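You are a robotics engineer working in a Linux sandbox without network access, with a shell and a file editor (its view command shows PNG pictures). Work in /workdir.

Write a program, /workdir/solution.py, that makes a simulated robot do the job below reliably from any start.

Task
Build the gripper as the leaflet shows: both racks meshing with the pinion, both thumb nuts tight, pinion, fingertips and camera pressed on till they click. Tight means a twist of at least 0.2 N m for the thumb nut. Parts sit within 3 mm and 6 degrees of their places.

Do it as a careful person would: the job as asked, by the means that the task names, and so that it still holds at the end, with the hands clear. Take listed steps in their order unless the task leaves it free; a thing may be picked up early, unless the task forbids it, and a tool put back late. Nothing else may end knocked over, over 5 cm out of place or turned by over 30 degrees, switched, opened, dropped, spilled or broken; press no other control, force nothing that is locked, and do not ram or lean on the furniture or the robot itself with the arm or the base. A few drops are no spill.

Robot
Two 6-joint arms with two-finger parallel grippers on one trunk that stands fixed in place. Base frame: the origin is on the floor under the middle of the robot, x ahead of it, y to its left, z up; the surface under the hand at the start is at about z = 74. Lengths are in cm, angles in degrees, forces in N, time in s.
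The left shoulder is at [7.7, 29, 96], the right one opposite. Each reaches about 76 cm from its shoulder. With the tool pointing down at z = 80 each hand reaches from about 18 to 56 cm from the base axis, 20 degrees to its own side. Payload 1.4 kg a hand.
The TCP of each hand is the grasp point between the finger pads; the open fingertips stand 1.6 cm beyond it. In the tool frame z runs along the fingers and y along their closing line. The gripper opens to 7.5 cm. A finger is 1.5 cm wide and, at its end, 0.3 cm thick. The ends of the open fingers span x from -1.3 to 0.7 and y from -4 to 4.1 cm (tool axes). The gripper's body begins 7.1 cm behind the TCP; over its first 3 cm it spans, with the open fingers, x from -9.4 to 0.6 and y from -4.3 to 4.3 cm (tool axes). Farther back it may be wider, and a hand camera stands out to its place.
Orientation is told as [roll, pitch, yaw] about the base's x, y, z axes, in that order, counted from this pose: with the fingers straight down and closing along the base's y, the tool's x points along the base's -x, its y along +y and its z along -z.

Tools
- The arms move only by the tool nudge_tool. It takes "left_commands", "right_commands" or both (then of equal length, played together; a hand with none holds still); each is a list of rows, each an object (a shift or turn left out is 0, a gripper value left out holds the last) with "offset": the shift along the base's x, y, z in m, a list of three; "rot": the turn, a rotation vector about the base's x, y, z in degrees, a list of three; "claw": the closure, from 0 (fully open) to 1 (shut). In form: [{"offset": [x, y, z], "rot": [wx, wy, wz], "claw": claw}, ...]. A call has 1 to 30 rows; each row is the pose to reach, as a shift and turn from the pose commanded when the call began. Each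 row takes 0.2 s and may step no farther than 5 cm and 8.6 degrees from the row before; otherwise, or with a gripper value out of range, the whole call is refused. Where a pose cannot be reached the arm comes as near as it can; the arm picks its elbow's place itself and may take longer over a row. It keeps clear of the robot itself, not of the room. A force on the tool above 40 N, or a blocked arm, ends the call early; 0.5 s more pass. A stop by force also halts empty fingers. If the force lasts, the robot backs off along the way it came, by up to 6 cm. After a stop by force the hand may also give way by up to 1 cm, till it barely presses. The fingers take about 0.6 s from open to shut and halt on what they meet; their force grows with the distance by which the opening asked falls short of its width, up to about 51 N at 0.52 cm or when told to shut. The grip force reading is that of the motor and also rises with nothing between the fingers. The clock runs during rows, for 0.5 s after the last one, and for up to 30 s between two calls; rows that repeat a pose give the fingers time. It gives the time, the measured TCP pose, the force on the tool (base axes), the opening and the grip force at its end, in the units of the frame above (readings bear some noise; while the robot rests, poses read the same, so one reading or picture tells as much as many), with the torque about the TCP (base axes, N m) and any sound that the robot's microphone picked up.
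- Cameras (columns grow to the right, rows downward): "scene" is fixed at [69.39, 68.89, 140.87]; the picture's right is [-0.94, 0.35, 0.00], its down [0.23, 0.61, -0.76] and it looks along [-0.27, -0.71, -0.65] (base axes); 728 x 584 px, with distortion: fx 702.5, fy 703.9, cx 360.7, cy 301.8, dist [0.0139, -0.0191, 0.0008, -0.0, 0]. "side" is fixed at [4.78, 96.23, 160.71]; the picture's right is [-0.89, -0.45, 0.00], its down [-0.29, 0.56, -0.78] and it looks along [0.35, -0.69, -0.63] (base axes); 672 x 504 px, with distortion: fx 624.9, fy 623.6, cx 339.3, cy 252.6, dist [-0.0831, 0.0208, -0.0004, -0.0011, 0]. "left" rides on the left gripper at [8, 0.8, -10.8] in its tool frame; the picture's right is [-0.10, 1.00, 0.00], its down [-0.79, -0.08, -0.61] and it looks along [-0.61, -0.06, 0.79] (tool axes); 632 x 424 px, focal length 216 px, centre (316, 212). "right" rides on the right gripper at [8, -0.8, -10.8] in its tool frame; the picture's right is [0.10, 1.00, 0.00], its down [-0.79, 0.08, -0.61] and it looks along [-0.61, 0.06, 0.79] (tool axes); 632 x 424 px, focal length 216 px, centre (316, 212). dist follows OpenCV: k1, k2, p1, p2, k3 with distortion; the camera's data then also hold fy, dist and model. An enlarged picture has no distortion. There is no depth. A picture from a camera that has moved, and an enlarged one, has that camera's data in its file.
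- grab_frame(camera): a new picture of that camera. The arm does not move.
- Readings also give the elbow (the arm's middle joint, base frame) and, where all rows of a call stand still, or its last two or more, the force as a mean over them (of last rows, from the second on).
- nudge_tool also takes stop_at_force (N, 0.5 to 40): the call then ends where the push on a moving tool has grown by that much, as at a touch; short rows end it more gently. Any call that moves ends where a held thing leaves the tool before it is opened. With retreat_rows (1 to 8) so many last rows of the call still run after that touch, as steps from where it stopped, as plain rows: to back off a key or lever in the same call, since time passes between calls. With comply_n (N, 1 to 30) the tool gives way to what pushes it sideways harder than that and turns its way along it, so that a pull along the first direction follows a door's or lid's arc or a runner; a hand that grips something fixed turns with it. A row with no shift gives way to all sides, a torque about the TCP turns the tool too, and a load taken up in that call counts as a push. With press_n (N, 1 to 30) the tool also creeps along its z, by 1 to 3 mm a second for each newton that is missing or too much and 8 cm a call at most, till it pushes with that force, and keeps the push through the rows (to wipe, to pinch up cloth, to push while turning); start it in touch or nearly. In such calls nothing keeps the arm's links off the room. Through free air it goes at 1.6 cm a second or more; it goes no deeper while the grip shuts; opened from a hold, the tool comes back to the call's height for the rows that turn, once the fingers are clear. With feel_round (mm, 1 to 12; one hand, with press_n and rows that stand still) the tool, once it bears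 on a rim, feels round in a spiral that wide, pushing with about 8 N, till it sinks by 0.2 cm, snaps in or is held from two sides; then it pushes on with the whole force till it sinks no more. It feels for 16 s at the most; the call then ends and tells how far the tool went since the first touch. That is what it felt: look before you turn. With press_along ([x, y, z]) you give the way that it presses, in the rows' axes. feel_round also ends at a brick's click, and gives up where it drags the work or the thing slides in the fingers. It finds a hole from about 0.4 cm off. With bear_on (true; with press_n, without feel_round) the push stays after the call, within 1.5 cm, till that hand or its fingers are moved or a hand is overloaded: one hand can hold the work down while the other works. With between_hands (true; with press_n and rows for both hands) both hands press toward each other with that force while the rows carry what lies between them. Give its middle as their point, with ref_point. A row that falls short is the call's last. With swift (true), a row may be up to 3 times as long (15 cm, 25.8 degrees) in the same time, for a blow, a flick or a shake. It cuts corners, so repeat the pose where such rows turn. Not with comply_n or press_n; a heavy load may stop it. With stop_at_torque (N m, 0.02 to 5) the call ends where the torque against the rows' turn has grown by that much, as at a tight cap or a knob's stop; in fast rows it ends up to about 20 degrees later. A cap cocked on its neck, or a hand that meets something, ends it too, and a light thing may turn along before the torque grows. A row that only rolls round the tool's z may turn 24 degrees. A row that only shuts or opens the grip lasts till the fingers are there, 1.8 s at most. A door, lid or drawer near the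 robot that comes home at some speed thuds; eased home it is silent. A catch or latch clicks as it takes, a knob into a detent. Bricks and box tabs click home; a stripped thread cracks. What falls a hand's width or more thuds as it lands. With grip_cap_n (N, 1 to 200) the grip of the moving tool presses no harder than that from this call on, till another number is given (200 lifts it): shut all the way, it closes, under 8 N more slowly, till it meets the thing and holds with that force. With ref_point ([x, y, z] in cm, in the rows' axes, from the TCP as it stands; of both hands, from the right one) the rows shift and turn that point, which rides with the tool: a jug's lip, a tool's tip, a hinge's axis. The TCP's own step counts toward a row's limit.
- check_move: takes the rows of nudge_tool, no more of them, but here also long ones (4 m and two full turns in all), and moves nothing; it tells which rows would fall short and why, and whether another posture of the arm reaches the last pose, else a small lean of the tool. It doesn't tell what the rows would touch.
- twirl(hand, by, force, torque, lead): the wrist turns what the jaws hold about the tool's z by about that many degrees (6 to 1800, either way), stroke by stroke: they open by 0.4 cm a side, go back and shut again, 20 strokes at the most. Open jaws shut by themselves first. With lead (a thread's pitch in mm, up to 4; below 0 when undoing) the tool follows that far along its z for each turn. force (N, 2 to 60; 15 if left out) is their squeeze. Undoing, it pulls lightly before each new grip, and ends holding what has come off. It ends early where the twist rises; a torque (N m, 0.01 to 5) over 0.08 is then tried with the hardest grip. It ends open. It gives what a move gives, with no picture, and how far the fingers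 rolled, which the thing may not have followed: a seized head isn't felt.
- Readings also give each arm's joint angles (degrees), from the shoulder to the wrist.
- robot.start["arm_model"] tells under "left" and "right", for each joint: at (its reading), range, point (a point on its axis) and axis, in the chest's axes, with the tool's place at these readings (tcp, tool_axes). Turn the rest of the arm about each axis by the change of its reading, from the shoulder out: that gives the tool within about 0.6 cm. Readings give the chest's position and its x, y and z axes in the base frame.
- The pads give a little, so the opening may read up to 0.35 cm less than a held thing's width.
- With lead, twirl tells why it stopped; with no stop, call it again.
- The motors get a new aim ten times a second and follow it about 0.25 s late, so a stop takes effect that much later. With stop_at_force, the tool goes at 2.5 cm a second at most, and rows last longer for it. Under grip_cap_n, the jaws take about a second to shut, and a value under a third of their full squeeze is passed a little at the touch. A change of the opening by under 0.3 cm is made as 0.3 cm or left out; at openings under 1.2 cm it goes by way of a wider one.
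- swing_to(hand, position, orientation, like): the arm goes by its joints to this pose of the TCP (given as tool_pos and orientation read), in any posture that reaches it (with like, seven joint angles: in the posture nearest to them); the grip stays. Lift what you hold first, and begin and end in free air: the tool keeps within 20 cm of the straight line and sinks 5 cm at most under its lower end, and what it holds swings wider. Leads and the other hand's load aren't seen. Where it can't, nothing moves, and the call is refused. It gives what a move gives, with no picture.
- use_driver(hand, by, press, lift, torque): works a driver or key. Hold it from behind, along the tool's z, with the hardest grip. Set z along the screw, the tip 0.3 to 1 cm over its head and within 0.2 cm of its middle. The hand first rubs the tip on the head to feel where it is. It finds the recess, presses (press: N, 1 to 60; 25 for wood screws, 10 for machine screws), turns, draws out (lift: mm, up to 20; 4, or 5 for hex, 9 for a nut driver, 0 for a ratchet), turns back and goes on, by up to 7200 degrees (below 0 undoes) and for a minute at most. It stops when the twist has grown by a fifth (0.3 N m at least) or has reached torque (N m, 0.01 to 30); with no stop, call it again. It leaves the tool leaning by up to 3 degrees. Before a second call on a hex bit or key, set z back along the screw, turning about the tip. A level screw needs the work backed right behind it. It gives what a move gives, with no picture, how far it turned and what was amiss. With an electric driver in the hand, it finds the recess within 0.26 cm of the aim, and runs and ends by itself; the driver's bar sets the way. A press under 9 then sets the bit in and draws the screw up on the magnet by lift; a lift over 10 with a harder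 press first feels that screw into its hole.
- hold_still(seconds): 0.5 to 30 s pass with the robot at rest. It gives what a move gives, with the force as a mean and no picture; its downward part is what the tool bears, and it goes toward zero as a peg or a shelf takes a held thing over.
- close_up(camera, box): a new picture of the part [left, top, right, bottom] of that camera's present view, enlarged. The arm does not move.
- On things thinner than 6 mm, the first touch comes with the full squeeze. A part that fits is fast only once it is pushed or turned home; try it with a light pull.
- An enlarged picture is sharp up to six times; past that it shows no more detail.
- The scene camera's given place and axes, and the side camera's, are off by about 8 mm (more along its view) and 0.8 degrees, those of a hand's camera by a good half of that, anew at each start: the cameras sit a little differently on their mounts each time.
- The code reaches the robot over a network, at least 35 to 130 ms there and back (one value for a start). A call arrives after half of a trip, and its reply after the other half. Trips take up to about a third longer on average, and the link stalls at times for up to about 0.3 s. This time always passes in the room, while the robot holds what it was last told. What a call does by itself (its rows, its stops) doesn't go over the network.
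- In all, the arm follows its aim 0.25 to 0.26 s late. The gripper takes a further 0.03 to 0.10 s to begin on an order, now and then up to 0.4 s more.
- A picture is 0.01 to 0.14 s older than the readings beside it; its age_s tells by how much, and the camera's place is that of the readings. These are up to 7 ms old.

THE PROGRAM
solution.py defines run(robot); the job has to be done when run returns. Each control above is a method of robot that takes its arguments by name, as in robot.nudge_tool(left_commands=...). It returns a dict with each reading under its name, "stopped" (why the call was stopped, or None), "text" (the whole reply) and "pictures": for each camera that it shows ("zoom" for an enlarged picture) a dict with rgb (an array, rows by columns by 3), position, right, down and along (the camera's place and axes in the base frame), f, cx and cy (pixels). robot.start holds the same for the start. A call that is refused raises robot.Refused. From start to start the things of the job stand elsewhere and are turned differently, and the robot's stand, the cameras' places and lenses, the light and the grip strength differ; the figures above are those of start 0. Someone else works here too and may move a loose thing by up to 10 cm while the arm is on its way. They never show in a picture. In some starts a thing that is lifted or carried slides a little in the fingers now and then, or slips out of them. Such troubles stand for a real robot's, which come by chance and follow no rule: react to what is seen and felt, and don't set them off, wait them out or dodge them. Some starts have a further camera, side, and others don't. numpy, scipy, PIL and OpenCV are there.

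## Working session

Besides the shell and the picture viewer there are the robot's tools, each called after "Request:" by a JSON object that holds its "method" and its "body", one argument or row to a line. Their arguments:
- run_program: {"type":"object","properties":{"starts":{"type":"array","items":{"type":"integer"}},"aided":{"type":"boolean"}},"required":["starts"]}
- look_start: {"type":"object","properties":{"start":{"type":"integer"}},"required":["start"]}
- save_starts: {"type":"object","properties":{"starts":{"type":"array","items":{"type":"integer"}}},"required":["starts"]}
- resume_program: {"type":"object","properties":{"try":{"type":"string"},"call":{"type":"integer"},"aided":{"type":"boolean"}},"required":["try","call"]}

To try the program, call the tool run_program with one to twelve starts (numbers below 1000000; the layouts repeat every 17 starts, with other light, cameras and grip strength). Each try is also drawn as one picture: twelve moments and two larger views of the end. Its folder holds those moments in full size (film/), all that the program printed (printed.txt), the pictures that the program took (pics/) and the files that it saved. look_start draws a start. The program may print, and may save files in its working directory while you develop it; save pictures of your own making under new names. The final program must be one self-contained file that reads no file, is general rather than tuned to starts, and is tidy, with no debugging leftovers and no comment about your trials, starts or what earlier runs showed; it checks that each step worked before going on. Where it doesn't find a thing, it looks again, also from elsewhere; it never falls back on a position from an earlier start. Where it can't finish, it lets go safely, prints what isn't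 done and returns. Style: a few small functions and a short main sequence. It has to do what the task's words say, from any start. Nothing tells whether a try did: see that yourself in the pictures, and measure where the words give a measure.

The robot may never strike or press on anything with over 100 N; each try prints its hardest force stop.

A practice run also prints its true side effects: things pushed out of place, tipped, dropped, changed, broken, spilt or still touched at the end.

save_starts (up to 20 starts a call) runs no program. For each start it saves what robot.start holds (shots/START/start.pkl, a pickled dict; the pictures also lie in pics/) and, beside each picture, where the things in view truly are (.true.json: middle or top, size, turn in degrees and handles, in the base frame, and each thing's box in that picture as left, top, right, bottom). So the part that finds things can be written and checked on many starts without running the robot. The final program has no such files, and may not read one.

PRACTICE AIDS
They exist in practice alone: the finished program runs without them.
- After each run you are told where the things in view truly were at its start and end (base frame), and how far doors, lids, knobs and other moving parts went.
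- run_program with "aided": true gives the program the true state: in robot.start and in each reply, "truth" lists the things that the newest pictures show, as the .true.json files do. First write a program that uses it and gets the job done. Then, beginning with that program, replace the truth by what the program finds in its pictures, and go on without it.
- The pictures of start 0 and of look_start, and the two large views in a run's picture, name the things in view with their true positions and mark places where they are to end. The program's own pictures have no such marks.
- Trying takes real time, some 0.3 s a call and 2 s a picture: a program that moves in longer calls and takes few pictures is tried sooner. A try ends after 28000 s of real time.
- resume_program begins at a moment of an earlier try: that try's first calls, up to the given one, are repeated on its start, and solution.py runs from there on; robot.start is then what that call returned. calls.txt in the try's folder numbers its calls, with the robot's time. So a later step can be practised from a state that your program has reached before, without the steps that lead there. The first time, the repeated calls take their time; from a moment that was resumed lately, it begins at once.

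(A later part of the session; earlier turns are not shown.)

```bash
cd /workdir && grep -n "" runs/046_start79/calls.txt | sed -n 160,225p | cut -c1-110; cat dev/pics.py | head -30
```

```text
160:160 372.3 s nudge_tool
161:161 373.4 s nudge_tool
162:162 375.2 s nudge_tool
163:163 375.2 s close_up
164:164 378.3 s nudge_tool
165:165 379.0 s swing_to
166:166 379.8 s nudge_tool
167:167 380.9 s nudge_tool
168:168 382.9 s nudge_tool
169:169 383.6 s nudge_tool
170:170 390.2 s nudge_tool
171:171 391.6 s nudge_tool
172:172 398.2 s nudge_tool
173:173 399.1 s nudge_tool
174:174 399.1 s grab_frame
175:175 405.9 s nudge_tool
176:176 406.9 s nudge_tool
177:177 413.4 s nudge_tool
178:178 414.4 s nudge_tool
179:179 414.4 s grab_frame
180:180 416.7 s nudge_tool
181:181 416.7 s close_up
182:182 422.7 s nudge_tool
183:183 422.8 s close_up
184:184 425.0 s nudge_tool
185:185 425.1 s close_up
186:186 427.2 s nudge_tool
187:187 428.7 s nudge_tool
188:188 430.4 s nudge_tool
189:189 430.5 s close_up
190:190 437.2 s nudge_tool
191:191 439.1 s nudge_tool
192:192 439.2 s close_up
193:193 441.6 s nudge_tool
194:194 442.6 s nudge_tool
195:195 444.5 s nudge_tool
196:196 451.7 s nudge_tool
197:197 453.2 s nudge_tool
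198:198 459.8 s nudge_tool
199:199 461.2 s nudge_tool
200:200 461.2 s close_up
201:201 463.4 s nudge_tool
202:202 463.5 s close_up
203:203 465.7 s nudge_tool
204:204 467.0 s nudge_tool
205:205 468.5 s nudge_tool
206:206 469.8 s nudge_tool
207:207 471.2 s nudge_tool
208:208 472.5 s nudge_tool
209:209 473.5 s nudge_tool
210:210 475.3 s nudge_tool
211:211 475.3 s close_up
212:212 480.1 s nudge_tool
213:213 480.8 s swing_to
214:214 480.9 s close_up
215:215 480.9 s close_up
216:216 488.1 s nudge_tool
217:217 490.6 s nudge_tool
218:218 490.6 s close_up
219:219 490.7 s close_up
220:220 490.8 s close_up
221:221 492.5 s nudge_tool
222:222 492.6 s close_up
223:223 492.7 s close_up
224:224 492.8 s close_up
225:225 493.9 s nudge_tool
"python3 dev/pics.py RUN cols call call ... : the pictures taken at (or next after) these calls"
import cv2,glob,numpy as np,re,sys,os
run,cols=sys.argv[1],int(sys.argv[2]);d='/workdir/runs/'+run
fs=sorted((f for f in glob.glob(d+'/pics/*.png') if not os.path.basename(f).startswith('000')),key=lambda f:int(os.path.basename(f).split('_')[0]))
calls=[int(m.group(1)) for m in re.finditer(r'(?m)^#(\d+) (close_up|grab_frame)',open(d+'/replies.txt').read())]
sel=[]
for a in sys.argv[3:]:
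    if '-' in a: lo,hi=map(int,a.split('-'));sel+=[k for k,c in enumerate(calls) if lo<=c<=hi]
    else: sel.append(max(k for k,c in enumerate(calls) if c<=int(a)))
w=min(1500//cols,560);h=w*2//3;tiles=[]
for k in sel:
    im=cv2.imread(fs[k]);im=(255*(im/255)**.6).astype(np.uint8)[::-1,::-1]
    t=cv2.resize(im,(w,h),interpolation=cv2.INTER_AREA);cv2.putText(t,str(calls[k]),(3,15),0,.5,(0,255,255),1);tiles.append(t)
while len(tiles)%cols: tiles.append(tiles[0]*0)
cv2.imwrite('/workdir/dev/m.png',np.vstack([np.hstack(tiles[k:k+cols]) for k in range(0,len(tiles),cols)]))
```

```bash
cd /workdir && cat src/e_find.py
```

```text
# ---------------------------------------------------------------- finding things

# How the parts lie that are not laid out upright, and those that are the same upside down.
LAID_OUT, TWO_SIDED = dict(tip=spin(90, Y), camera=spin(90, X)), ("spacer", "bearing")
OVERVIEWS = dict(left=[(29, 22, -12), (44, 22, 12), (44, 46, 12), (29, 46, -12)],
                 right=[(29, -2, -12), (44, -2, 12), (44, -26, 12), (29, -26, -12)])


def locate(table, arm, thing, slide):
    """Measures where a loose part lies, within `slide` of where it is thought to be, along the table or across the view."""
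    shapes, blockers = alone(thing.name), table.blockers(thing.middle)
    turn = 1e-3 if TURNS.get(thing.name) == 24 and thing.T[2, 2] > 0.9 else 0.1
    picture, found = arm.look(apply(thing.T, thing.shape.vertices), 0.5 + slide), []
    ray = unit(thing.middle - picture.camera[:3, 3])
    along = [thing.T, picture.cut_out([thing.shape], thing.T, picture.standing(blockers), slide)[0],
             picture.slide(shapes, thing.T, slide, blockers, level_=True)[0]]
    across = [picture.slide(shapes, pose(depth * ray) @ thing.T, slide, blockers)[0] for depth in (0, -0.7, 0.7)]
    for starts, weight in ((along, 1.15), (across, 1.0)):
        for start in starts:
            T, score = fit([picture], shapes, start, [0.4, 0.4, 0.15, 0.006, 0.006, turn], 12, blockers, axes=np.eye(4))
            found.append((weight * picture.evidence(thing.shape, T, blockers), score, T))
    evidence, score, T = max(found, key=lambda guess: guess[0])
    log("pick", score, evidence, error(thing.T, T))
    if score < (0.35 if evidence > 1.1 * thing.shape.radius else 0.45):
        raise Trouble(f"the {thing.name} is not where it was")
    thing.T = T


def calibration_views(table, arm, point, count):
    """Arm postures, as unlike each other as can be, from which the camera sees the point well."""
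    random, found, (points, room) = np.random.default_rng(0), [], hand_points(OPEN)
    for _ in range(2500):
        at = [*point[:2], TABLE] + random.uniform([-22, -18, 14], [6, 18, 22])
        T = tool_pose(at, random.uniform(-130, 130), random.uniform(-25, 35))
        seen = apply(inv(T @ arm.mount), point)
        if abs(seen[0]) < 0.6 * seen[2] and -0.55 * seen[2] < seen[1] < -0.05 * seen[2] and np.linalg.norm(seen) < 38:
            q = arm.angles(T)
            if arm.room(q) > 10 and 45 * DEG < q[2] < 130 * DEG and leeway(arm, q, points) > 3 and table.clearance(apply(T, points), room, []) > 7:
                found.append(q)
    chosen = sorted(found, key=lambda q: np.abs(q - arm.q).sum())[:1]
    while 0 < len(chosen) < count:
        chosen.append(max(found, key=lambda q: np.linalg.norm((chosen - q) * [2, 2, 2, 1.5, 1.5, 0.7], axis=1).min()))
    return chosen[:1] + sorted(chosen[1:], key=lambda q: q[5])


def adjust(arms, sightings, mark):
    """Fits the joints' offsets and the mark's place to sightings: (arm, angles, the mark's pose in the camera)."""
    def placed(x):
        return pose([*x[12:14], 0]) @ mark @ spin(x[14])

    def misfit(x):
        bias, place = dict(zip(arms, x[:12].reshape(2, 6))), placed(x)
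        misses = [change(place, arm.chain(q + bias[arm])[0] @ arm.mount @ seen) / np.repeat([0.12, 0.3 * DEG], 3)
                  for arm, q, seen in sightings]
        return np.concatenate([*misses, x[:12] / (2 * DEG), x[12:] / 10])
    x = least_squares(misfit, np.r_[arms[0].bias, arms[1].bias, 0, 0, 0], loss="soft_l1", x_scale="jac").x
    arms[0].bias, arms[1].bias = x[:6], x[6:12]
    return placed(x)


def calibrate(table, cover):
    """Finds each arm's joint offsets by looking at the cover plate from several postures."""
    sightings = []
    for arm in table.arms[::-1]:
        table.make_way(arm)
        seen = 0
        for q in calibration_views(table, arm, cover.middle, 8):
            table.travel(arm, arm.tool(q))
            slide = 4 if seen < 3 else 1.5
            picture = arm.look(apply(cover.T, cover.shape.vertices), 0.5 + slide)
            T = picture.slide(alone("cover"), cover.T, slide, level_=True)[0]
            T, score = fit([picture], alone("cover"), T, [2, 2, 2, 0.06, 0.06, 0.1], 24, axes=np.eye(4))
            log("calibrate", arm.side, score, error(cover.T, T))
            if score > 0.5:
                seen += 1
                sightings.append((arm, arm.q, inv(arm.lens.camera) @ T))
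                cover.T = adjust(table.arms, sightings, cover.T)
        if seen < 3:
            raise Trouble(f"the {arm.side} hand's camera does not make out the cover plate")


def spot_cover(pictures):
    """The cover plate, as the best match among the orange patches that have the mat round them."""
    found = []
    for picture in pictures:
        against_red, against_blue = picture.hues()
        orange = ((against_red < -0.35) & (against_blue > 0.1)).astype(np.uint8)
        for outline in cv2.findContours(orange, cv2.RETR_EXTERNAL, cv2.CHAIN_APPROX_SIMPLE)[0]:
            flat = picture.on_plane(outline[:, 0], TABLE + 2)[:, :2].astype(np.float32)
            if 50 < cv2.contourArea(flat) < 130:
                found += recognise(picture, np.array([*cv2.minAreaRect(flat)[0], TABLE]), ["cover"], loose=1.5)[:1]
    if not found:
        raise Trouble("the cover plate is not to be seen")
    return max(found, key=lambda guess: guess[0])[1]


def same_way(name, A, B, within=0.2):
    """Whether a part looks about the same in these two orientations."""
    return np.abs(A[:3, :3] @ twins(name)[:, :3, :3] - B[:3, :3]).max((1, 2)).min() < within


@cache
def centroid(name):
    solids = SHAPES[name].solids
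    return np.average([solid.mean(0) for solid in solids], 0, [ConvexHull(solid).volume for solid in solids])


@cache
def sides(name):
    """The orientations in which a part can rest on the table, the upright one first."""
    centre, planes, found = centroid(name), ConvexHull(SHAPES[name].vertices).equations, [np.eye(4)]
    for down, offset in zip(planes[:, :3], planes[:, 3]):
        foot = centre - down * (centre @ down + offset)
        others = planes[np.abs(planes[:, :3] @ down) < 0.9999]
        stable = np.all(others[:, :3] @ foot + others[:, 3] < -0.04 * np.linalg.norm(np.cross(others[:, :3], down), axis=1))
        known = any((twins(name)[:, :3, :3] @ -side[2, :3] @ down).max() > 0.97 for side in found)
        if stable and not known and not (name in TWO_SIDED and down[2] > 0.9):
            found.append(pose(turn=Rotation.align_vectors([-Z], [down])[0].as_matrix()))
    return found


@cache
def orientations(name, fallen):
    found = []
    for side, yaw in product(sides(name) if fallen else [LAID_OUT.get(name, np.eye(4))], range(0, 360, 15)):
        if not any(same_way(name, spin(yaw) @ side, other, 0.1) for other in found):
            found.append(spin(yaw) @ side)
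    return found


def recognise(picture, point, names, blockers=(), stands=(), fallen=False, loose=0.4):
    """Tries these parts on what stands out from the mat near the point; gives (evidence, thing), the best first."""
    bare, whole = picture.standing([*blockers, *((stand.shape, stand.T) for stand in stands)]), picture.standing(blockers)
    rough, found, tilt = [], [], 0.1 if fallen else 0.05 * loose

    def refine(T, name, shapes):
        middle = apply(T, shapes[0].middle)
        starts = [pose(middle) @ spin(turn) @ pose(-middle) @ T for turn in ((-5, 0, 5) if shapes[0].radius > 3 else (0,))]
        T = max((picture.slide(alone(name), start, 1.2, blockers, True) for start in starts), key=lambda slid: slid[1])[0]
        T, score = fit([picture], alone(name), T, [0.5, 0.5, loose, tilt, tilt, 0.2], 12, blockers, axes=np.eye(4))
        if score > 0.3:
            match = max(picture.cut_out(shapes, T, standing, 0)[1] for standing in (bare, whole))
            found.append((picture.evidence(shapes[0], T, blockers) * max(match, 0), T, name, shapes))
            found.sort(key=lambda guess: -guess[0])
    for name in names:
        ways = [(R, *STANDS[name]) for R in orientations(name, False) if name in STANDS]
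        ways += [(R, 0) for R in orientations(name, fallen) if fallen or not ways]
        for R, height, *stand in ways:
            shapes = [SHAPES[name], *stand]
            rough.append((*picture.cut_out(shapes, raised(laid(name, R, point[:2]), height), whole if stand else bare, 3), name, shapes))
    rough.sort(key=lambda guess: -guess[1])
    for k, (T, match, name, shapes) in enumerate(rough):
        if match > 0.5 * rough[0][1] and sum(guess[2] == name for guess in rough[:k]) < (14 if name == "tip" else 6) * (1 + 2 * fallen):
            refine(T, name, shapes)
    for (_, T, name, shapes), axis in product(found[:1], (X, Y, Z)):
        if name not in TWO_SIDED and (fallen or abs(T[2, :3] @ axis) > 0.9):
            refine(T @ pose(centroid(name)) @ spin(180, axis) @ pose(-centroid(name)), name, shapes)
    return [(evidence, Thing(name, T)) for evidence, T, name, _ in found]


def viewpoint(table, point, used):
    """An arm and a pose for a close look at the point, from another side than along the used rays."""
    options, (points, room) = [], hand_points(OPEN)
    views = list(product(range(-150, 151, 25), (28, 40, 52), (12, 25), (28, 35, 44)))
    rays = np.array([apply(spin(yaw) @ spin(-tilt, Y), -Z) for yaw, tilt, _, _ in views])
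    tools = np.array([tool_pose(point - ray * distance, yaw, tilt - off) @ pose([-8, 0, 10.8])
                      for ray, (yaw, tilt, off, distance) in zip(rays, views)])
    for arm in table.arms:
        q = arm.angles(tools)
        cost = [distance / 12 + abs(tilt - 40) / 30 for _, tilt, _, distance in views] + 0.3 * np.abs(q - arm.q).sum(1)
        cost += sum(6 * (rays @ ray - 0.4).clip(0) for ray in used)
        usable = (arm.room(q) > 6) & (q[:, 2] < 135 * DEG) & (tools[:, 2, 3] > TABLE + 12)
        options += [(cost[k], arm, tools[k], rays[k]) for k in np.flatnonzero(usable)]
    for _, arm, T, ray in sorted(options, key=lambda option: option[0]):
        sight = point - ray * np.arange(3, 20.0)[:, None]
        if (leeway(arm, arm.angles(T), points) > 2 and table.clearance(apply(T, points), room, table.things()) > 3
                and table.clearance(sight, np.zeros(len(sight)), table.things()) > 0.7 and off_board(sight).min() > 2.8):
            return arm, T, ray
    return None, None, None


def identify(table, point, size, names, fallen=False):
    """Looks at what stands near the point, from further sides while in doubt; gives the part or None."""
    rays, tally = [], []
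    for look in range(3):
        arm, T, ray = viewpoint(table, point, rays)
        if arm is None:
            break
        rays.append(ray)
        table.make_way(arm)
        table.travel(arm, T)
        picture = arm.look(point + size * np.array([X, -X, Y, -Y, 0.8 * Z]), 1.5)
        found = recognise(picture, point, names, table.blockers(point), table.stands, fallen)
        log("identify", point.round(1), size, [(thing.name, round(float(evidence), 1)) for evidence, thing in found[:2]])
        found = [(evidence, thing) for evidence, thing in found if evidence > 1.15 * thing.shape.radius
                 and all(other.shape.distance(apply(inv(other.T), thing.middle)) > 0.3 for other in table.loose)]
        if not found:
            if look:
                break
            continue
        point, counted = found[0][1].middle, []
        for evidence, thing in found:
            if np.linalg.norm(thing.middle - point) < 1.5:
                entry = next((e for e in tally if e[1].name == thing.name and same_way(thing.name, e[1].T, thing.T)), None)
                if entry is None:
                    tally.append(entry := [0, thing])
                if not any(entry is other for other in counted):
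                    entry[:] = entry[0] + evidence, thing
                    counted.append(entry)
        tally.sort(key=lambda entry: -entry[0])
        if tally[0][0] > 1.5 + max([tally[0][1].shape.radius, *(evidence for evidence, _ in tally[1:])]):
            break
    return tally[0][1] if tally else None


def unknown_spots(table, pictures, least):
    """Where on the mat at least this share of the pictures shows something unknown: the middles and sizes."""
    share = table.votes(pictures, table.things())[0] * table.mat * (GRID[..., 0] < 73) * (np.abs(GRID[..., 1]) < 68)
    count, labels = cv2.connectedComponents((share > least).astype(np.uint8))
    spots = []
    for patch in (GRID[labels == k] + 0.8 * Z for k in range(1, count)):
        patch = patch[np.linalg.norm(patch - patch[(cdist(patch, patch) < 4).sum(1).argmax()], axis=1) < 8.5]
        if len(patch) > 2:
            spots.append((patch.mean(0), np.linalg.norm(patch - patch.mean(0), axis=1).max() + 1.5))
    return spots


def missing(table):
    wanted = Counter(["body"] * (table.body is None) + [step[0] for step in STEPS[len(table.built) - 1:]])
    return list(wanted - Counter(thing.name for thing in table.loose))


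def explore(table, pictures, near=None):
    """Identifies the unknown spots of these pictures, until no part is missing or no spot is left.

    With `near`, the spots closest to that point come first, and a part may lie on any side.
    """
    tried, here, shares, fallen = [], pictures[-1].camera[:3, 3], [0.68, 0.45, 0.28], near is not None

    def turn(spot):
        return np.linalg.norm(spot[0] - near) if fallen else np.linalg.norm((spot[0] - here) * [0.5, 1, 0]) + 2 * spot[0][1]
    while missing(table) and shares and len(tried) < (8 if fallen else 40):
        spots = [(point, size) for point, size in unknown_spots(table, pictures, shares[0])
                 if all(np.linalg.norm(point - other) > 1.5 for other in tried)]
        if not spots:
            shares.pop(0)
            continue
        here, size = min(spots, key=turn)
        thing = identify(table, here, min(size, 9), missing(table) if fallen else list(SHAPES), fallen)
        if thing is None or np.linalg.norm(thing.middle - here) < 1.5 + thing.shape.radius / 2:
            tried.append(here)
        if thing:
            table.add(thing)


def overview(table):
    """Whole pictures of the table from above, each with the arm and its joint angles; each tour looks from elsewhere."""
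    views, yaw = [], (0, 15, -15)[table.tours % 3]
    table.tours += 1
    for arm in table.arms:
        table.make_way(arm)
        for x, y, lean in OVERVIEWS[arm.side]:
            table.travel(arm, tool_pose([x, y, TABLE + 20], yaw, lean))
            views.append((arm, arm.q, arm.look()))
    return views


def survey(table):
    """Calibrates the arms and finds all parts."""
    table.loose, table.stands = [], []
    if not all(arm.find_mount() or arm.find_mount() for arm in table.arms):
        raise Trouble("a hand's camera does not make out the fingers")
    views = overview(table)
    pictures = [picture for _, _, picture in views]
    table.chart(pictures)
    cover = spot_cover(pictures)
    cover.T = raised(level(cover.T), TABLE + STANDS["cover"][0] - cover.T[2, 3])
    calibrate(table, cover)
    table.add(cover)
    for arm, q, picture in views:
        picture.camera, picture.blockers = arm.tool(q) @ arm.mount, [(jaws_shape(OPEN), arm.tool(q), 0.04)]
    table.chart(pictures)
    explore(table, pictures)


def search(table, afresh):
    """Looks for the missing parts: from two sides round the place where one got lost, then all over the table."""
    near, pictures, rays = np.array([38, 0, TABLE]) if table.lost is None else np.r_[table.lost[:2], TABLE + 1], [], []
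    for _ in range(2 if missing(table) and not afresh else 0):
        arm, T, ray = viewpoint(table, near, rays)
        if arm:
            table.make_way(arm)
            table.travel(arm, T)
            pictures.append(arm.look())
            rays.append(ray)
    if pictures:
        explore(table, pictures, near)
    if missing(table):
        explore(table, [picture for _, _, picture in overview(table)], near)


# ---------------------------------------------------------------- watching the work

# How far a built-in part may shift and turn in its seat.
PLAY = dict(servo=[0.04, 0.04, 0.01, 0.003, 0.003, 0.01], pinion=[0.04, 0.04, 0.01, 0.003, 0.003, 0.06],
            rack=[0.15, 0.03, 0.01, 0.005, 0.002, 0.005], finger=[0.1, 0.05, 0.01, 0.006, 0.006, 0.03])


def holding(arm):
    return arm.held is not None and -0.5 < arm.gap - arm.held.width < 0.3


def carried(arm):
    return [(arm.held.shape, arm.tool() @ arm.held.T, 0.08)] if arm.held else []


def check_hold(arm, others=(), blockers=()):
    """Measures how the held part sits in the fingers, where it may have slid; other pictures tell its depth."""
    held, shapes, tool = arm.held, alone(arm.held.name), arm.tool()
    if not holding(arm):
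        raise Trouble(f"the {held.name} is not in the hand")
    pictures = [arm.look(apply(tool @ held.T, held.shape.vertices), 0.8), *others]
    ray = unit((tool @ held.T - pictures[0].camera)[:3, 3])

    def best(starts, spread):
        found = [fit(pictures, shapes, start, spread, 12, blockers, axes=tool) for start in starts]
        return max(((sum(picture.evidence(held.shape, T, blockers) for picture in pictures), score, T) for T, score in found),
                   key=lambda guess: guess[0])
    depths = (0, -0.22, 0.22) if others else (0,)
    evidence, score, T = best([pose(ray * depth) @ tool @ held.T for depth in depths], [0.15] * 3 + [0.03] * 3)
    first = score  # dev
    if score < 0.5:
        slid = best([pictures[0].slide(shapes, tool @ pose(Z) @ spin(turn, Y) @ pose(-Z) @ held.T, 1.3, blockers)[0]
                     for turn in (0, -8, 8, -16, 16, -28, 28)], [0.3, 0.15, 0.3, 0.03, 0.1, 0.03])
        score, T = slid[1:] if slid[0] > 1.15 * max(evidence, 0) else (score, T)
    log("held", len(others), first, score, error(held.T, inv(tool) @ T), "gap", arm.gap - held.width)
    if score < 0.3:
        raise Trouble(f"the {held.name} sits askew in the hand")
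    held.T = inv(tool) @ T


def refit(table, pictures, k, spread=None, blockers=()):
    """Fits the k-th built-in part alone; gives its pose on the body, and a score."""
    name, at = table.built[k]
    others = [(shape, table.body @ T, 0.0) for i, (shape, T) in enumerate(table.assembly()) if i != k]
    T, score = fit(pictures, alone(name), table.body @ at, spread or PLAY[name], 12 if spread else 8, [*others, *blockers])
    log("refit", name, len(pictures), score, change(table.body @ at, T))
    return (inv(table.body) @ T if score > 0.35 else at), score


def find_body(table, arm, slide=0.0, guesses=()):
    """Measures where the assembly stands, near its last pose or one of the guesses; gives the picture."""
    shapes, starts, blockers = table.assembly(), [table.body, *guesses], carried(arm)
    corners = np.vstack([apply(at, shape.vertices) for shape, at in shapes])
    close = arm.look(np.vstack([apply(T, corners) for T in starts]), 0.5 + slide)

    def best(picture, starts):
        return max((fit([picture], shapes, T, [0.5, 0.5, 0.25, 0.009, 0.009, 0.06], 16, blockers, raised(level(T), TABLE - T[2, 3]))
                    for T in starts), key=lambda found: found[1])
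    T, score = best(close, [close.slide(shapes, T, slide, blockers, level_=True)[0] if slide else T for T in starts])
    if score < 0.45:
        starts = [table.body @ spin(yaw) for yaw in (-5, 0, 5)]
        starts += [close.slide(shapes, T, 1.5, blockers, level_=True)[0] for T in starts]
        T, score = max((T, score), best(close, starts), key=lambda found: found[1])
    log("body", score, error(table.body, T))
    if score < 0.4:
        whole = arm.look()
        slid = [whole.slide(shapes, table.body @ spin(yaw), 12, blockers, level_=True) for yaw in range(-84, 85, 6)]
        elsewhere, better = best(whole, [T for T, _ in sorted(slid, key=lambda guess: -guess[1])[:6]])
        log("body again", better, error(table.body, elsewhere))
        moved = better > max(score + 0.1, 0.4) and np.abs(apply(elsewhere, corners) - apply(T, corners)).max() > 0.7
        table.body = elsewhere if moved else table.body
        if moved or score < 0.27:
            raise Trouble("the body is not where it was")
    table.body = T
    return close


@cache
def side_views():
    """Tool poses that look at the origin from low down, in rows of the same direction, and their distances."""
    ways = list(product((0, -30, 30), (8, 24), (26, 33, 41)))
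    tools = [[tool_pose(apply(spin(yaw) @ spin(-tilt, Y), distance * Z), yaw + pan, tilt - off) @ pose([-8, 0, 10.8])
              for pan, off, distance in ways] for yaw, tilt in product(range(0, 360, 15), (50, 60, 70))]
    return np.array(tools), np.array(ways)[:, 2]


def post_helper(table, arm, height):
    """Brings the other hand to where it best sees the depth of the held part, this high over its seat."""
    helper, held, T = table.other(arm), arm.held, raised(table.seat(), height)
    tool, middle, (points, room) = T @ inv(held.T), apply(T, held.shape.middle), hand_points(OPEN)
    ray, lens, mate = unit(middle - (tool @ arm.mount)[:3, 3]), helper.lens, table.mate()
    blockers = [(jaws_shape(held.width), tool, 0.05), (held.shape, T, -0.03)] + [b[:2] + (-0.03,) for b in table.blockers(middle)]
    tools = pose(middle) @ side_views()[0]
    q = helper.angles(tools)
    cost = np.where((helper.room(q) > 5) & (q[..., 2] < 140 * DEG), 2 * np.log(side_views()[1]) + 0.1 * np.abs(q - helper.q).sum(-1), np.inf)
    for k in np.flatnonzero(np.isfinite(cost).any(1)):
        lens.camera = tools[k, 0] @ helper.mount
        seen, uv, normals = lens.edges(held.shape, T, blockers, 2)
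        cost[k] -= np.log(1 + (((lens.pixels(seen + ray) - uv) * normals).sum(1) ** 2).sum())
        cost[k] -= 0.5 * np.log(5 + len(lens.edges(SHAPES[table.built[mate][0]], table.body @ table.built[mate][1], blockers, 2)[0]))
    worker = [bulk(arm, arm.q), bulk(arm, arm.solve(raised(tool, -height)))]
    for index in zip(*np.unravel_index(np.argsort(cost, None)[:np.isfinite(cost).sum()], cost.shape)):
        if (leeway(helper, q[index], points) > 2 and min(apart(bulk(helper, q[index]), other) for other in worker) > 8.5
                and table.clearance(apply(tools[index], points), room, table.things()) > 2.5 and table.route(helper, tools[index])[1] > 0):
            log("helper", index[0] // 3 * 15, (50, 60, 70)[index[0] % 3], index[1], cost[index], cost.min())
            table.helper = helper
            return table.travel(helper, tools[index])
    log("helper none")


def side_picture(table, arm):
    """The helper's picture of the work as a list, with its camera placed by the assembly; empty if that fails."""
    if table.helper is None:
        return []
    shapes, blockers = table.assembly(), carried(arm)
    placed = [(shape, table.body @ at, 0) for shape, at in shapes] + blockers
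    picture = table.helper.look(np.vstack([apply(T, shape.vertices) for shape, T, _ in placed]), 0.8)
    picture.blockers += [(jaws_shape(arm.gap), arm.tool(), 0.1)] + [(thing.shape, thing.T, 0.2) for thing in table.loose
                                                                    if np.linalg.norm(thing.middle - table.body[:3, 3]) < 20]
    T, score = fit([picture], shapes, picture.slide(shapes, table.body, 1.0, blockers)[0], [0.3] * 3 + [0.01] * 3, 12, blockers)
    log("side", score, error(table.body, T))
    picture.camera = table.body @ inv(T) @ picture.camera
    return [picture] if score > 0.4 else []


def sight(table, arm, slide=0.0):
    """Measures the assembly, the held part and the part that it has to suit; gives how far it is off its seat."""
    pictures = [find_body(table, arm, slide), *side_picture(table, arm)]
    check_hold(arm, pictures[1:], [(shape, table.body @ at, 0.0) for shape, at in table.assembly()])
    k = table.mate()
    if table.built[k][0] in PLAY:
        table.built[k] = table.built[k][0], refit(table, pictures, k, None, carried(arm))[0]
    return error(table.seat(), arm.tool() @ arm.held.T)
```

```bash
cd /workdir && python3 dev/pics.py 046_start79 3 181 183 185 189 192 200 202 211 219
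```

```text
(no output)
```

View /workdir/dev/m.png

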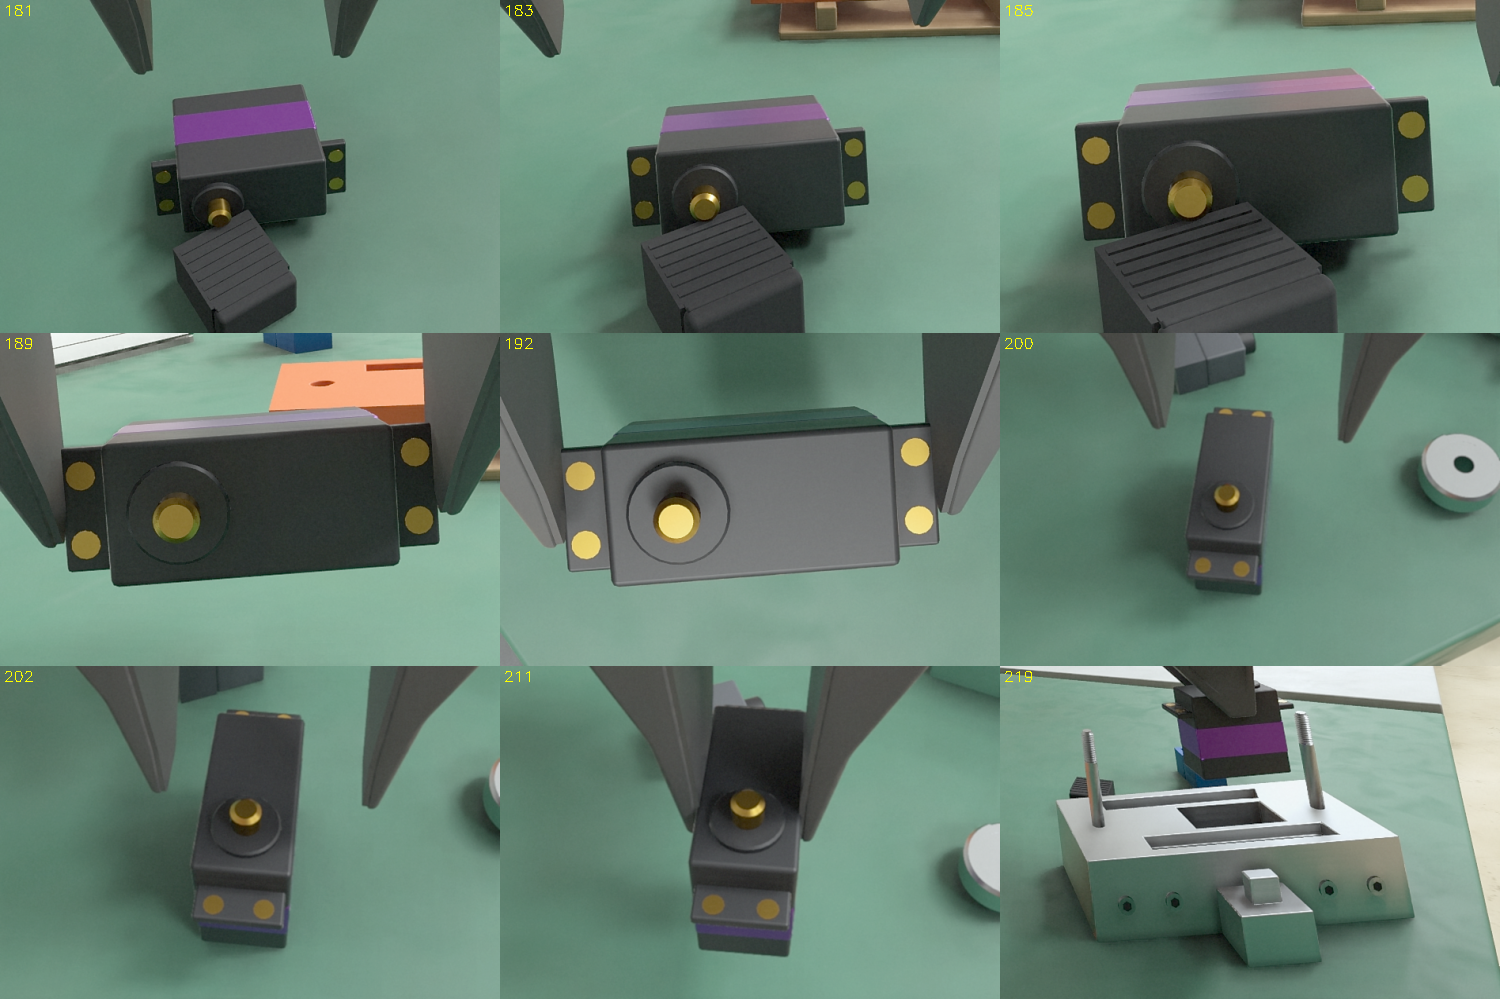

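```bash
cd /workdir && cat src/g_job.py
```

```text
# ---------------------------------------------------------------- taking and leaving parts

def pick(table, arm, thing, grasp, width):
    """Looks at the part on the way down, and takes it."""
    top = thing.top - apply(thing.T @ grasp, 1.55 * Z)[2]
    hover = arm.above(thing.T @ grasp, top + 3.0)
    outward = arm.lookout(hover, thing.middle)
    arm.opening = min(width + 1.8, OPEN)
    table.travel(arm, pose(outward * X) @ hover)
    table.loose.remove(thing)
    table.lost = thing.middle
    locate(table, arm, thing, 1.5)
    if outward > 1:
        table.travel(arm, arm.above(thing.T @ grasp, top + 2.5))
    arm.line(arm.above(thing.T @ grasp, top + 0.6), 0.7)
    if not arm.lookout(arm.tool(), thing.middle):
        locate(table, arm, thing, 0.5)
    arm.line(thing.T @ grasp, 0.5)
    arm.settle(thing.T @ grasp)
    log("settled", error(arm.tool(), thing.T @ grasp))
    arm.open_to(0)
    T = inv(arm.tool()) @ thing.T
    arm.held = Thing(thing.name, pose([0, -(T @ grasp)[1, 3], 0]) @ T, width=width)
    if holding(arm):
        arm.rise(3.5)
        if outward := arm.lookout(arm.tool(), apply(arm.tool(), arm.held.middle)):
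            table.travel(arm, pose(outward * X) @ arm.tool())
    check_hold(arm)


def let_go(table, arm):
    """Opens the hand as far as there is room, and rises clear of the part; gives the part as it was left."""
    held, thing = arm.held, Thing(arm.held.name, arm.tool() @ arm.held.T)
    spare = next((spare for spare in (1.8, 1.2) if fits(table, arm, thing, thing.T, inv(held.T), held.width, spare)), 0.7)
    arm.open_to(held.width + spare)
    arm.held, table.lost = None, thing.middle
    arm.rise(thing.top - apply(arm.tool(), 1.55 * Z)[2] + 2.5)
    return thing


def put_down(table, arm, goal):
    """Sets the held part on the table; gives it as it stands there."""
    table.travel(arm, arm.above(goal @ inv(arm.held.T), 2.5))
    with suppress(Trouble):
        check_hold(arm)
    if not holding(arm):
        raise Trouble(f"the {arm.held.name} is not in the hand")
    arm.line(raised(goal @ inv(arm.held.T), -0.4), 0.5)
    log("put", error(goal, arm.tool() @ arm.held.T))
    thing = let_go(table, arm)
    return Thing(thing.name, pose((thing.middle - apply(goal, thing.shape.middle)) * [1, 1, 0]) @ goal)


def fetch(table, name, goal):
    """Takes a part of this kind, by way of the table if need be, so that it can go to the goal; gives the arm."""
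    parts = [thing for thing in table.loose if thing.name == name]
    if not parts:
        raise Trouble(f"the {name} is not to be found")
    thing = min(parts, key=lambda thing: np.linalg.norm(thing.middle - goal[:3, 3]))
    for _ in range(6):
        arm, thing.T, grasp, width, place, last = plan(table, thing, goal)
        log("==", name, arm.side, plan.info[1], "w", width, "at", thing.middle.round(), "lean", *(round(np.sign((T @ grasp)[2, 0]) * -np.arccos(-(T @ grasp)[2, 2].clip(-1, 1)) / DEG) for T in (thing.T, place)))
        table.make_way(arm)
        table.trying = arm, thing.T @ grasp
        pick(table, arm, thing, grasp, width)
        table.trying = arm, place @ grasp
        if last:
            arm.held.T = arm.held.T @ inv(place) @ goal
            return arm
        thing = put_down(table, arm, place)
        table.loose.append(thing)
    raise Trouble(f"the {name} cannot be held as its seat needs")


# ---------------------------------------------------------------- building parts in

def detour(table):
    """The shift from over the next part's seat to where it passes the parts that are built in."""
    return pose(-DETOUR.get(STEPS[len(table.built) - 1][0], 0) * table.seat()[:3, 1])


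def line_up(table, arm, shift):
    """Brings the held part by sight to where the shoulder alone will lower it to its shifted seat; gives the way left."""
    held = arm.held
    lever = 0 if TURNS.get(held.name) == 24 else held.shape.radius
    for look in range(7):
        mouth = shift @ table.seat()
        _, beside, tilt = arm.miss(held.T, mouth, lever)
        gap = (arm.tool() @ held.T)[2, 3] - mouth[2, 3]
        log("line_up", look, "beside", beside, "tilt", tilt / DEG, "gap", gap)
        if gap > 1.3 or beside > 0.45 or tilt > 3 * DEG:
            if gap < 1:
                arm.rise(1.5 - gap)
            goal = mouth @ inv(held.T)
            if held.name in DETOUR and gap > 1.3:
                for height in (gap + 0.3, 0.65) if look else (0.65,):
                    arm.line(raised(detour(table) @ goal, height), 1.0)
            arc = arm.jacobian(arm.solve(goal))[:3, 1]
            arm.line(pose(arc / arc[2] * 0.65) @ goal, 1.0)
        elif gap < 0.18:
            arm.dip(gap - 0.55)
        elif beside > 0.035 + 0.007 * look:
            arm.trim(held.T, mouth, lever)
        else:
            return gap
        sight(table, arm)
    return (arm.tool() @ held.T)[2, 3] - (shift @ table.seat())[2, 3]


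def shove(table, name, off):
    """The sideways force that centres a part which is caught at the mouth of its seat; else none."""
    across = table.body[:3, 1]
    way = -across * (across @ off[:3]) if name == "rack" else -off[:3] * [1, 1, 0]
    caught = name in CAUGHT and off[2] < CAUGHT[name] and 0.05 < np.linalg.norm(way) < 0.5
    return unit(way) * min(1.2 + 13 * np.linalg.norm(way), 4) * caught


def sink(table, arm, height):
    """Takes the part down from this height for as long as it gives way or is in line; gives where it ends, 0 if home."""
    held = arm.held
    clicks = held.name in CLICKS
    forces = [19, 25, 30] if clicks else [5, 5, 8] if held.name == "rack" else [5, 8]
    while "snap" not in arm.sounds or not clicks:
        off = sight(table, arm)
        log("sink", off)
        if off[2] < (0.6 if held.name == "spacer" else 0.17) and not clicks:
            break
        aside = shove(table, held.name, off)
        if 0.4 < off[2] < height - 0.25 and not aside.any():
            arm.line(raised(table.seat(), -0.15) @ inv(held.T), 0.6)
        elif forces and (aside.any() or np.hypot(*off[:2]) < (0.2 if off[2] < ENTRY[held.name] - 0.25 else 0.1)):
            arm.press((arm.tool() @ held.T)[:3, 3], forces.pop(0), aside)
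        else:
            return max(off[2], 0.01)
        height = off[2]
    return 0


def insert(table, arm):
    """Brings the held part into its seat; where it is held up, it tries again a little to each side."""
    held, arm.sounds = arm.held, ""
    height = entry = ENTRY[held.name]
    for x, y in [(0, 0), (0, 0), (1, 0), (-1, 0), (0, 1), (0, -1), (0, 0)]:
        aside = table.body[:3, :2] @ (x, y)
        if height > entry - 0.7:
            arm.dip(line_up(table, arm, pose(0.06 * aside + entry * Z)) + 0.55)
            height = entry
        else:
            arm.rise(0.6)
            arm.line(pose(0.2 * aside - 0.15 * Z) @ table.seat() @ inv(held.T), 0.6)
        height = sink(table, arm, height)
        if height == 0:
            return
    raise Trouble(f"the {held.name} does not go home")


def leave(table, arm):
    """Lets go of the part in its seat, and makes sure that it sits there."""
    name, seat, k = arm.held.name, inv(table.body) @ table.seat(), len(table.built)
    let_go(table, arm)
    table.built.append((name, seat))
    pictures = [find_body(table, arm), *side_picture(table, arm)]
    pictures[0] = arm.look(apply(table.body @ seat, SHAPES[name].vertices))
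    at, score = refit(table, pictures, k, [0.2, 0.2, 0.2, 0.03, 0.03, 0.1])
    own = refit(table, pictures[:1], k, [0.2, 0.2, 0.2, 0.03, 0.03, 0.1])  # dev
    if name not in CLICKS and (score < 0.3 or np.linalg.norm(change(seat, at)[:3]) > 0.25):
        table.built.pop()
        table.loose += [Thing(name, table.body @ at)] * (score > 0.35)
        raise Trouble(f"the {name} does not sit in its place")
    if name in PLAY:
        table.built[k] = name, refit(table, pictures, k)[0]


# ---------------------------------------------------------------- tightening the thumb nuts

# A nut's height in the body when it is down, and the pitch of its thread.
NUT_DOWN, PITCH = 6.15, 0.1
# The twists (N m, beyond what free turning takes) that show a tight nut: alone, and with the body turning along.
FIRM, STIFF = 0.27, 0.22


def stroke(table, arm, k, usual):
    """Turns the k-th part, a nut, piece by piece till it feels firm; gives the angle turned and the twist after each piece.

    The hand presses the body on the table meanwhile, so that it stays.
    """
    arm.open_to(0)
    if abs(arm.gap - 2.4) > 0.3:
        raise Trouble("the nut is not between the fingers")
    axis, twists, nut = arm.tool()[:3, 3], [], table.built[k][1]
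    piece = 15 if nut[2, 3] < NUT_DOWN + 0.1 else 30
    path = np.array([q + arm.load(q, axis, -14 * Z) for q in arm.round_about(arm.tool(), axis, -STROKE, 7.6)])
    arm.play(np.linspace(arm.q, path[0], 4)[1:])
    for rows in np.split(path[1:], STROKE // piece):
        arm.play(rows)
        twists.append(arm.reply[arm.side + "_torque"][2])
        table.built[k] = "nut", raised(nut, -min(PITCH * piece * len(twists) / 360, nut[2, 3] - NUT_DOWN))
        if twists[-1] > usual + FIRM or len(twists) > 1 and min(twists[-2:]) > usual + STIFF:
            break
    log("stroke", str(np.array(twists).round(2)), "usual", usual, "gap", arm.gap, arm.reply[arm.side + "_wrist_force"], true("nut"))
    arm.rest()
    arm.open_to(3.6)
    return piece * len(twists), twists


def screw_down(table, k):
    """Turns the k-th part, a thumb nut, till it is down and tight."""
    nut = table.built[k][1]
    cost = stroke_strain(table.arms, table.body @ nut)
    if cost.min() == np.inf:
        raise Trouble("the nut is out of reach")
    a, heading = np.unravel_index(cost.argmin(), cost.shape)
    arm, hold = table.arms[a], raised(nut, NUT_DOWN - nut[2, 3]) @ tool_pose(NUT_GRIP * Z, HEADINGS[heading])
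    table.make_way(arm)
    arm.opening = 4.0
    table.travel(arm, raised(table.body @ hold, 3))
    for height in (1.9, 0):
        find_body(table, arm, 1.0)
        start = raised(level(table.body) @ hold, height)
        arm.line(start, 0.6)
        arm.settle(start)
    for _ in range(24):
        usual, before = np.median(table.free_twists), table.body
        turn, twists = stroke(table, arm, k, usual)
        arm.follow(arm.round_about(start, start[:3, 3], -turn, 20)[::-1], 2.8, swift=True)
        find_body(table, arm, 1.0, [before @ nut @ spin(-a) @ inv(nut) for a in (7, 14, 21, 28) if turn < STROKE or twists[-1] > usual + STIFF])
        if twists[-1] > usual + (STIFF if change(before, table.body)[5] < -5 * DEG else FIRM):
            arm.rise(3.5)
            if table.built[k][1][2, 3] > NUT_DOWN + 0.2:
                raise Trouble("the nut jams before it is down")
            return
        table.free_twists += twists
        start = level(table.body) @ hold
        arm.settle(start)
    raise Trouble("the nut does not get tight")


# ---------------------------------------------------------------- the job

def place_body(table):
    """Stands the body where the hands can work on it from above."""
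    body = next((thing for thing in table.loose if thing.name == "body"), None)
    if body is None:
        raise Trouble("the body is not to be found")
    for goal in islice(work_places(table, body), 6):
        if np.all(goal == body.T):
            break
        try:
            plan(table, body, goal)
        except Trouble:
            continue
        table.loose.append(body := put_down(table, fetch(table, "body", goal), goal))
        break
    table.loose.remove(body)
    table.body = body.T


def build_in(table):
    """Brings the leaflet's next part to its seat."""
    name = STEPS[len(table.built) - 1][0]
    arm = fetch(table, name, table.seat())
    table.travel(arm, arm.above(detour(table) @ table.seat() @ inv(arm.held.T), ENTRY[name] + 2.5))
    arm.anchor()
    checkpoint("hover", arm.side)
    check_hold(arm)
    find_body(table, arm, 1.5)
    post_helper(table, arm, ENTRY[name] + 0.4)
    sight(table, arm)
    insert(table, arm)
    leave(table, arm)
    log("TRUE", true(name))


def free_hands(table):
    """Sets down what a hand still holds, and lifts the hands off the work."""
    for arm in table.arms:
        arm.rest()
        if holding(arm):
            arm.rise(5)
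            table.make_way(arm)
            put_down(table, arm, spare_place(table, arm))
        elif arm is not table.helper and arm.tool()[2, 3] < TABLE + 16:
            if arm.opening == 0:
                arm.open_to(max(arm.gap, arm.held.width if arm.held else 0) + 0.8)
            arm.rise(4)
        if arm.held:
            table.lost, arm.held = arm.tool()[:3, 3], None
    table.make_way()


def persist(table, step, *details):
    """Tries a step again after trouble, with free hands and after looking for what has got lost."""
    for attempt in range(10):
        try:
            if attempt:
                free_hands(table)
            if attempt and step is not survey:
                search(table, attempt > 2)
            return step(table, *details)
        except Trouble as trouble:
            log("TROUBLE", trouble, true(None))
            table.shunned += [table.trying] * (table.trying is not None)
            table.trying, cause = None, trouble
    raise cause


def run(robot):
    table, done = Table([Arm(robot, side) for side in ("left", "right")]), 0
    try:
        persist(table, survey)
        persist(table, place_body)
        for name, _, _ in STEPS:
            checkpoint("begin")
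            persist(table, build_in)
            if name == "nut":
                checkpoint("screw")
                for k in reversed([k for k, (part, _) in enumerate(table.built) if part == "nut"]):
                    persist(table, screw_down, k)
            done += 1
    except Trouble as trouble:
        print(f"Not done, since {trouble}:", ", ".join(name for name, _, _ in STEPS[done:]))
    with suppress(Trouble):
        free_hands(table)
```

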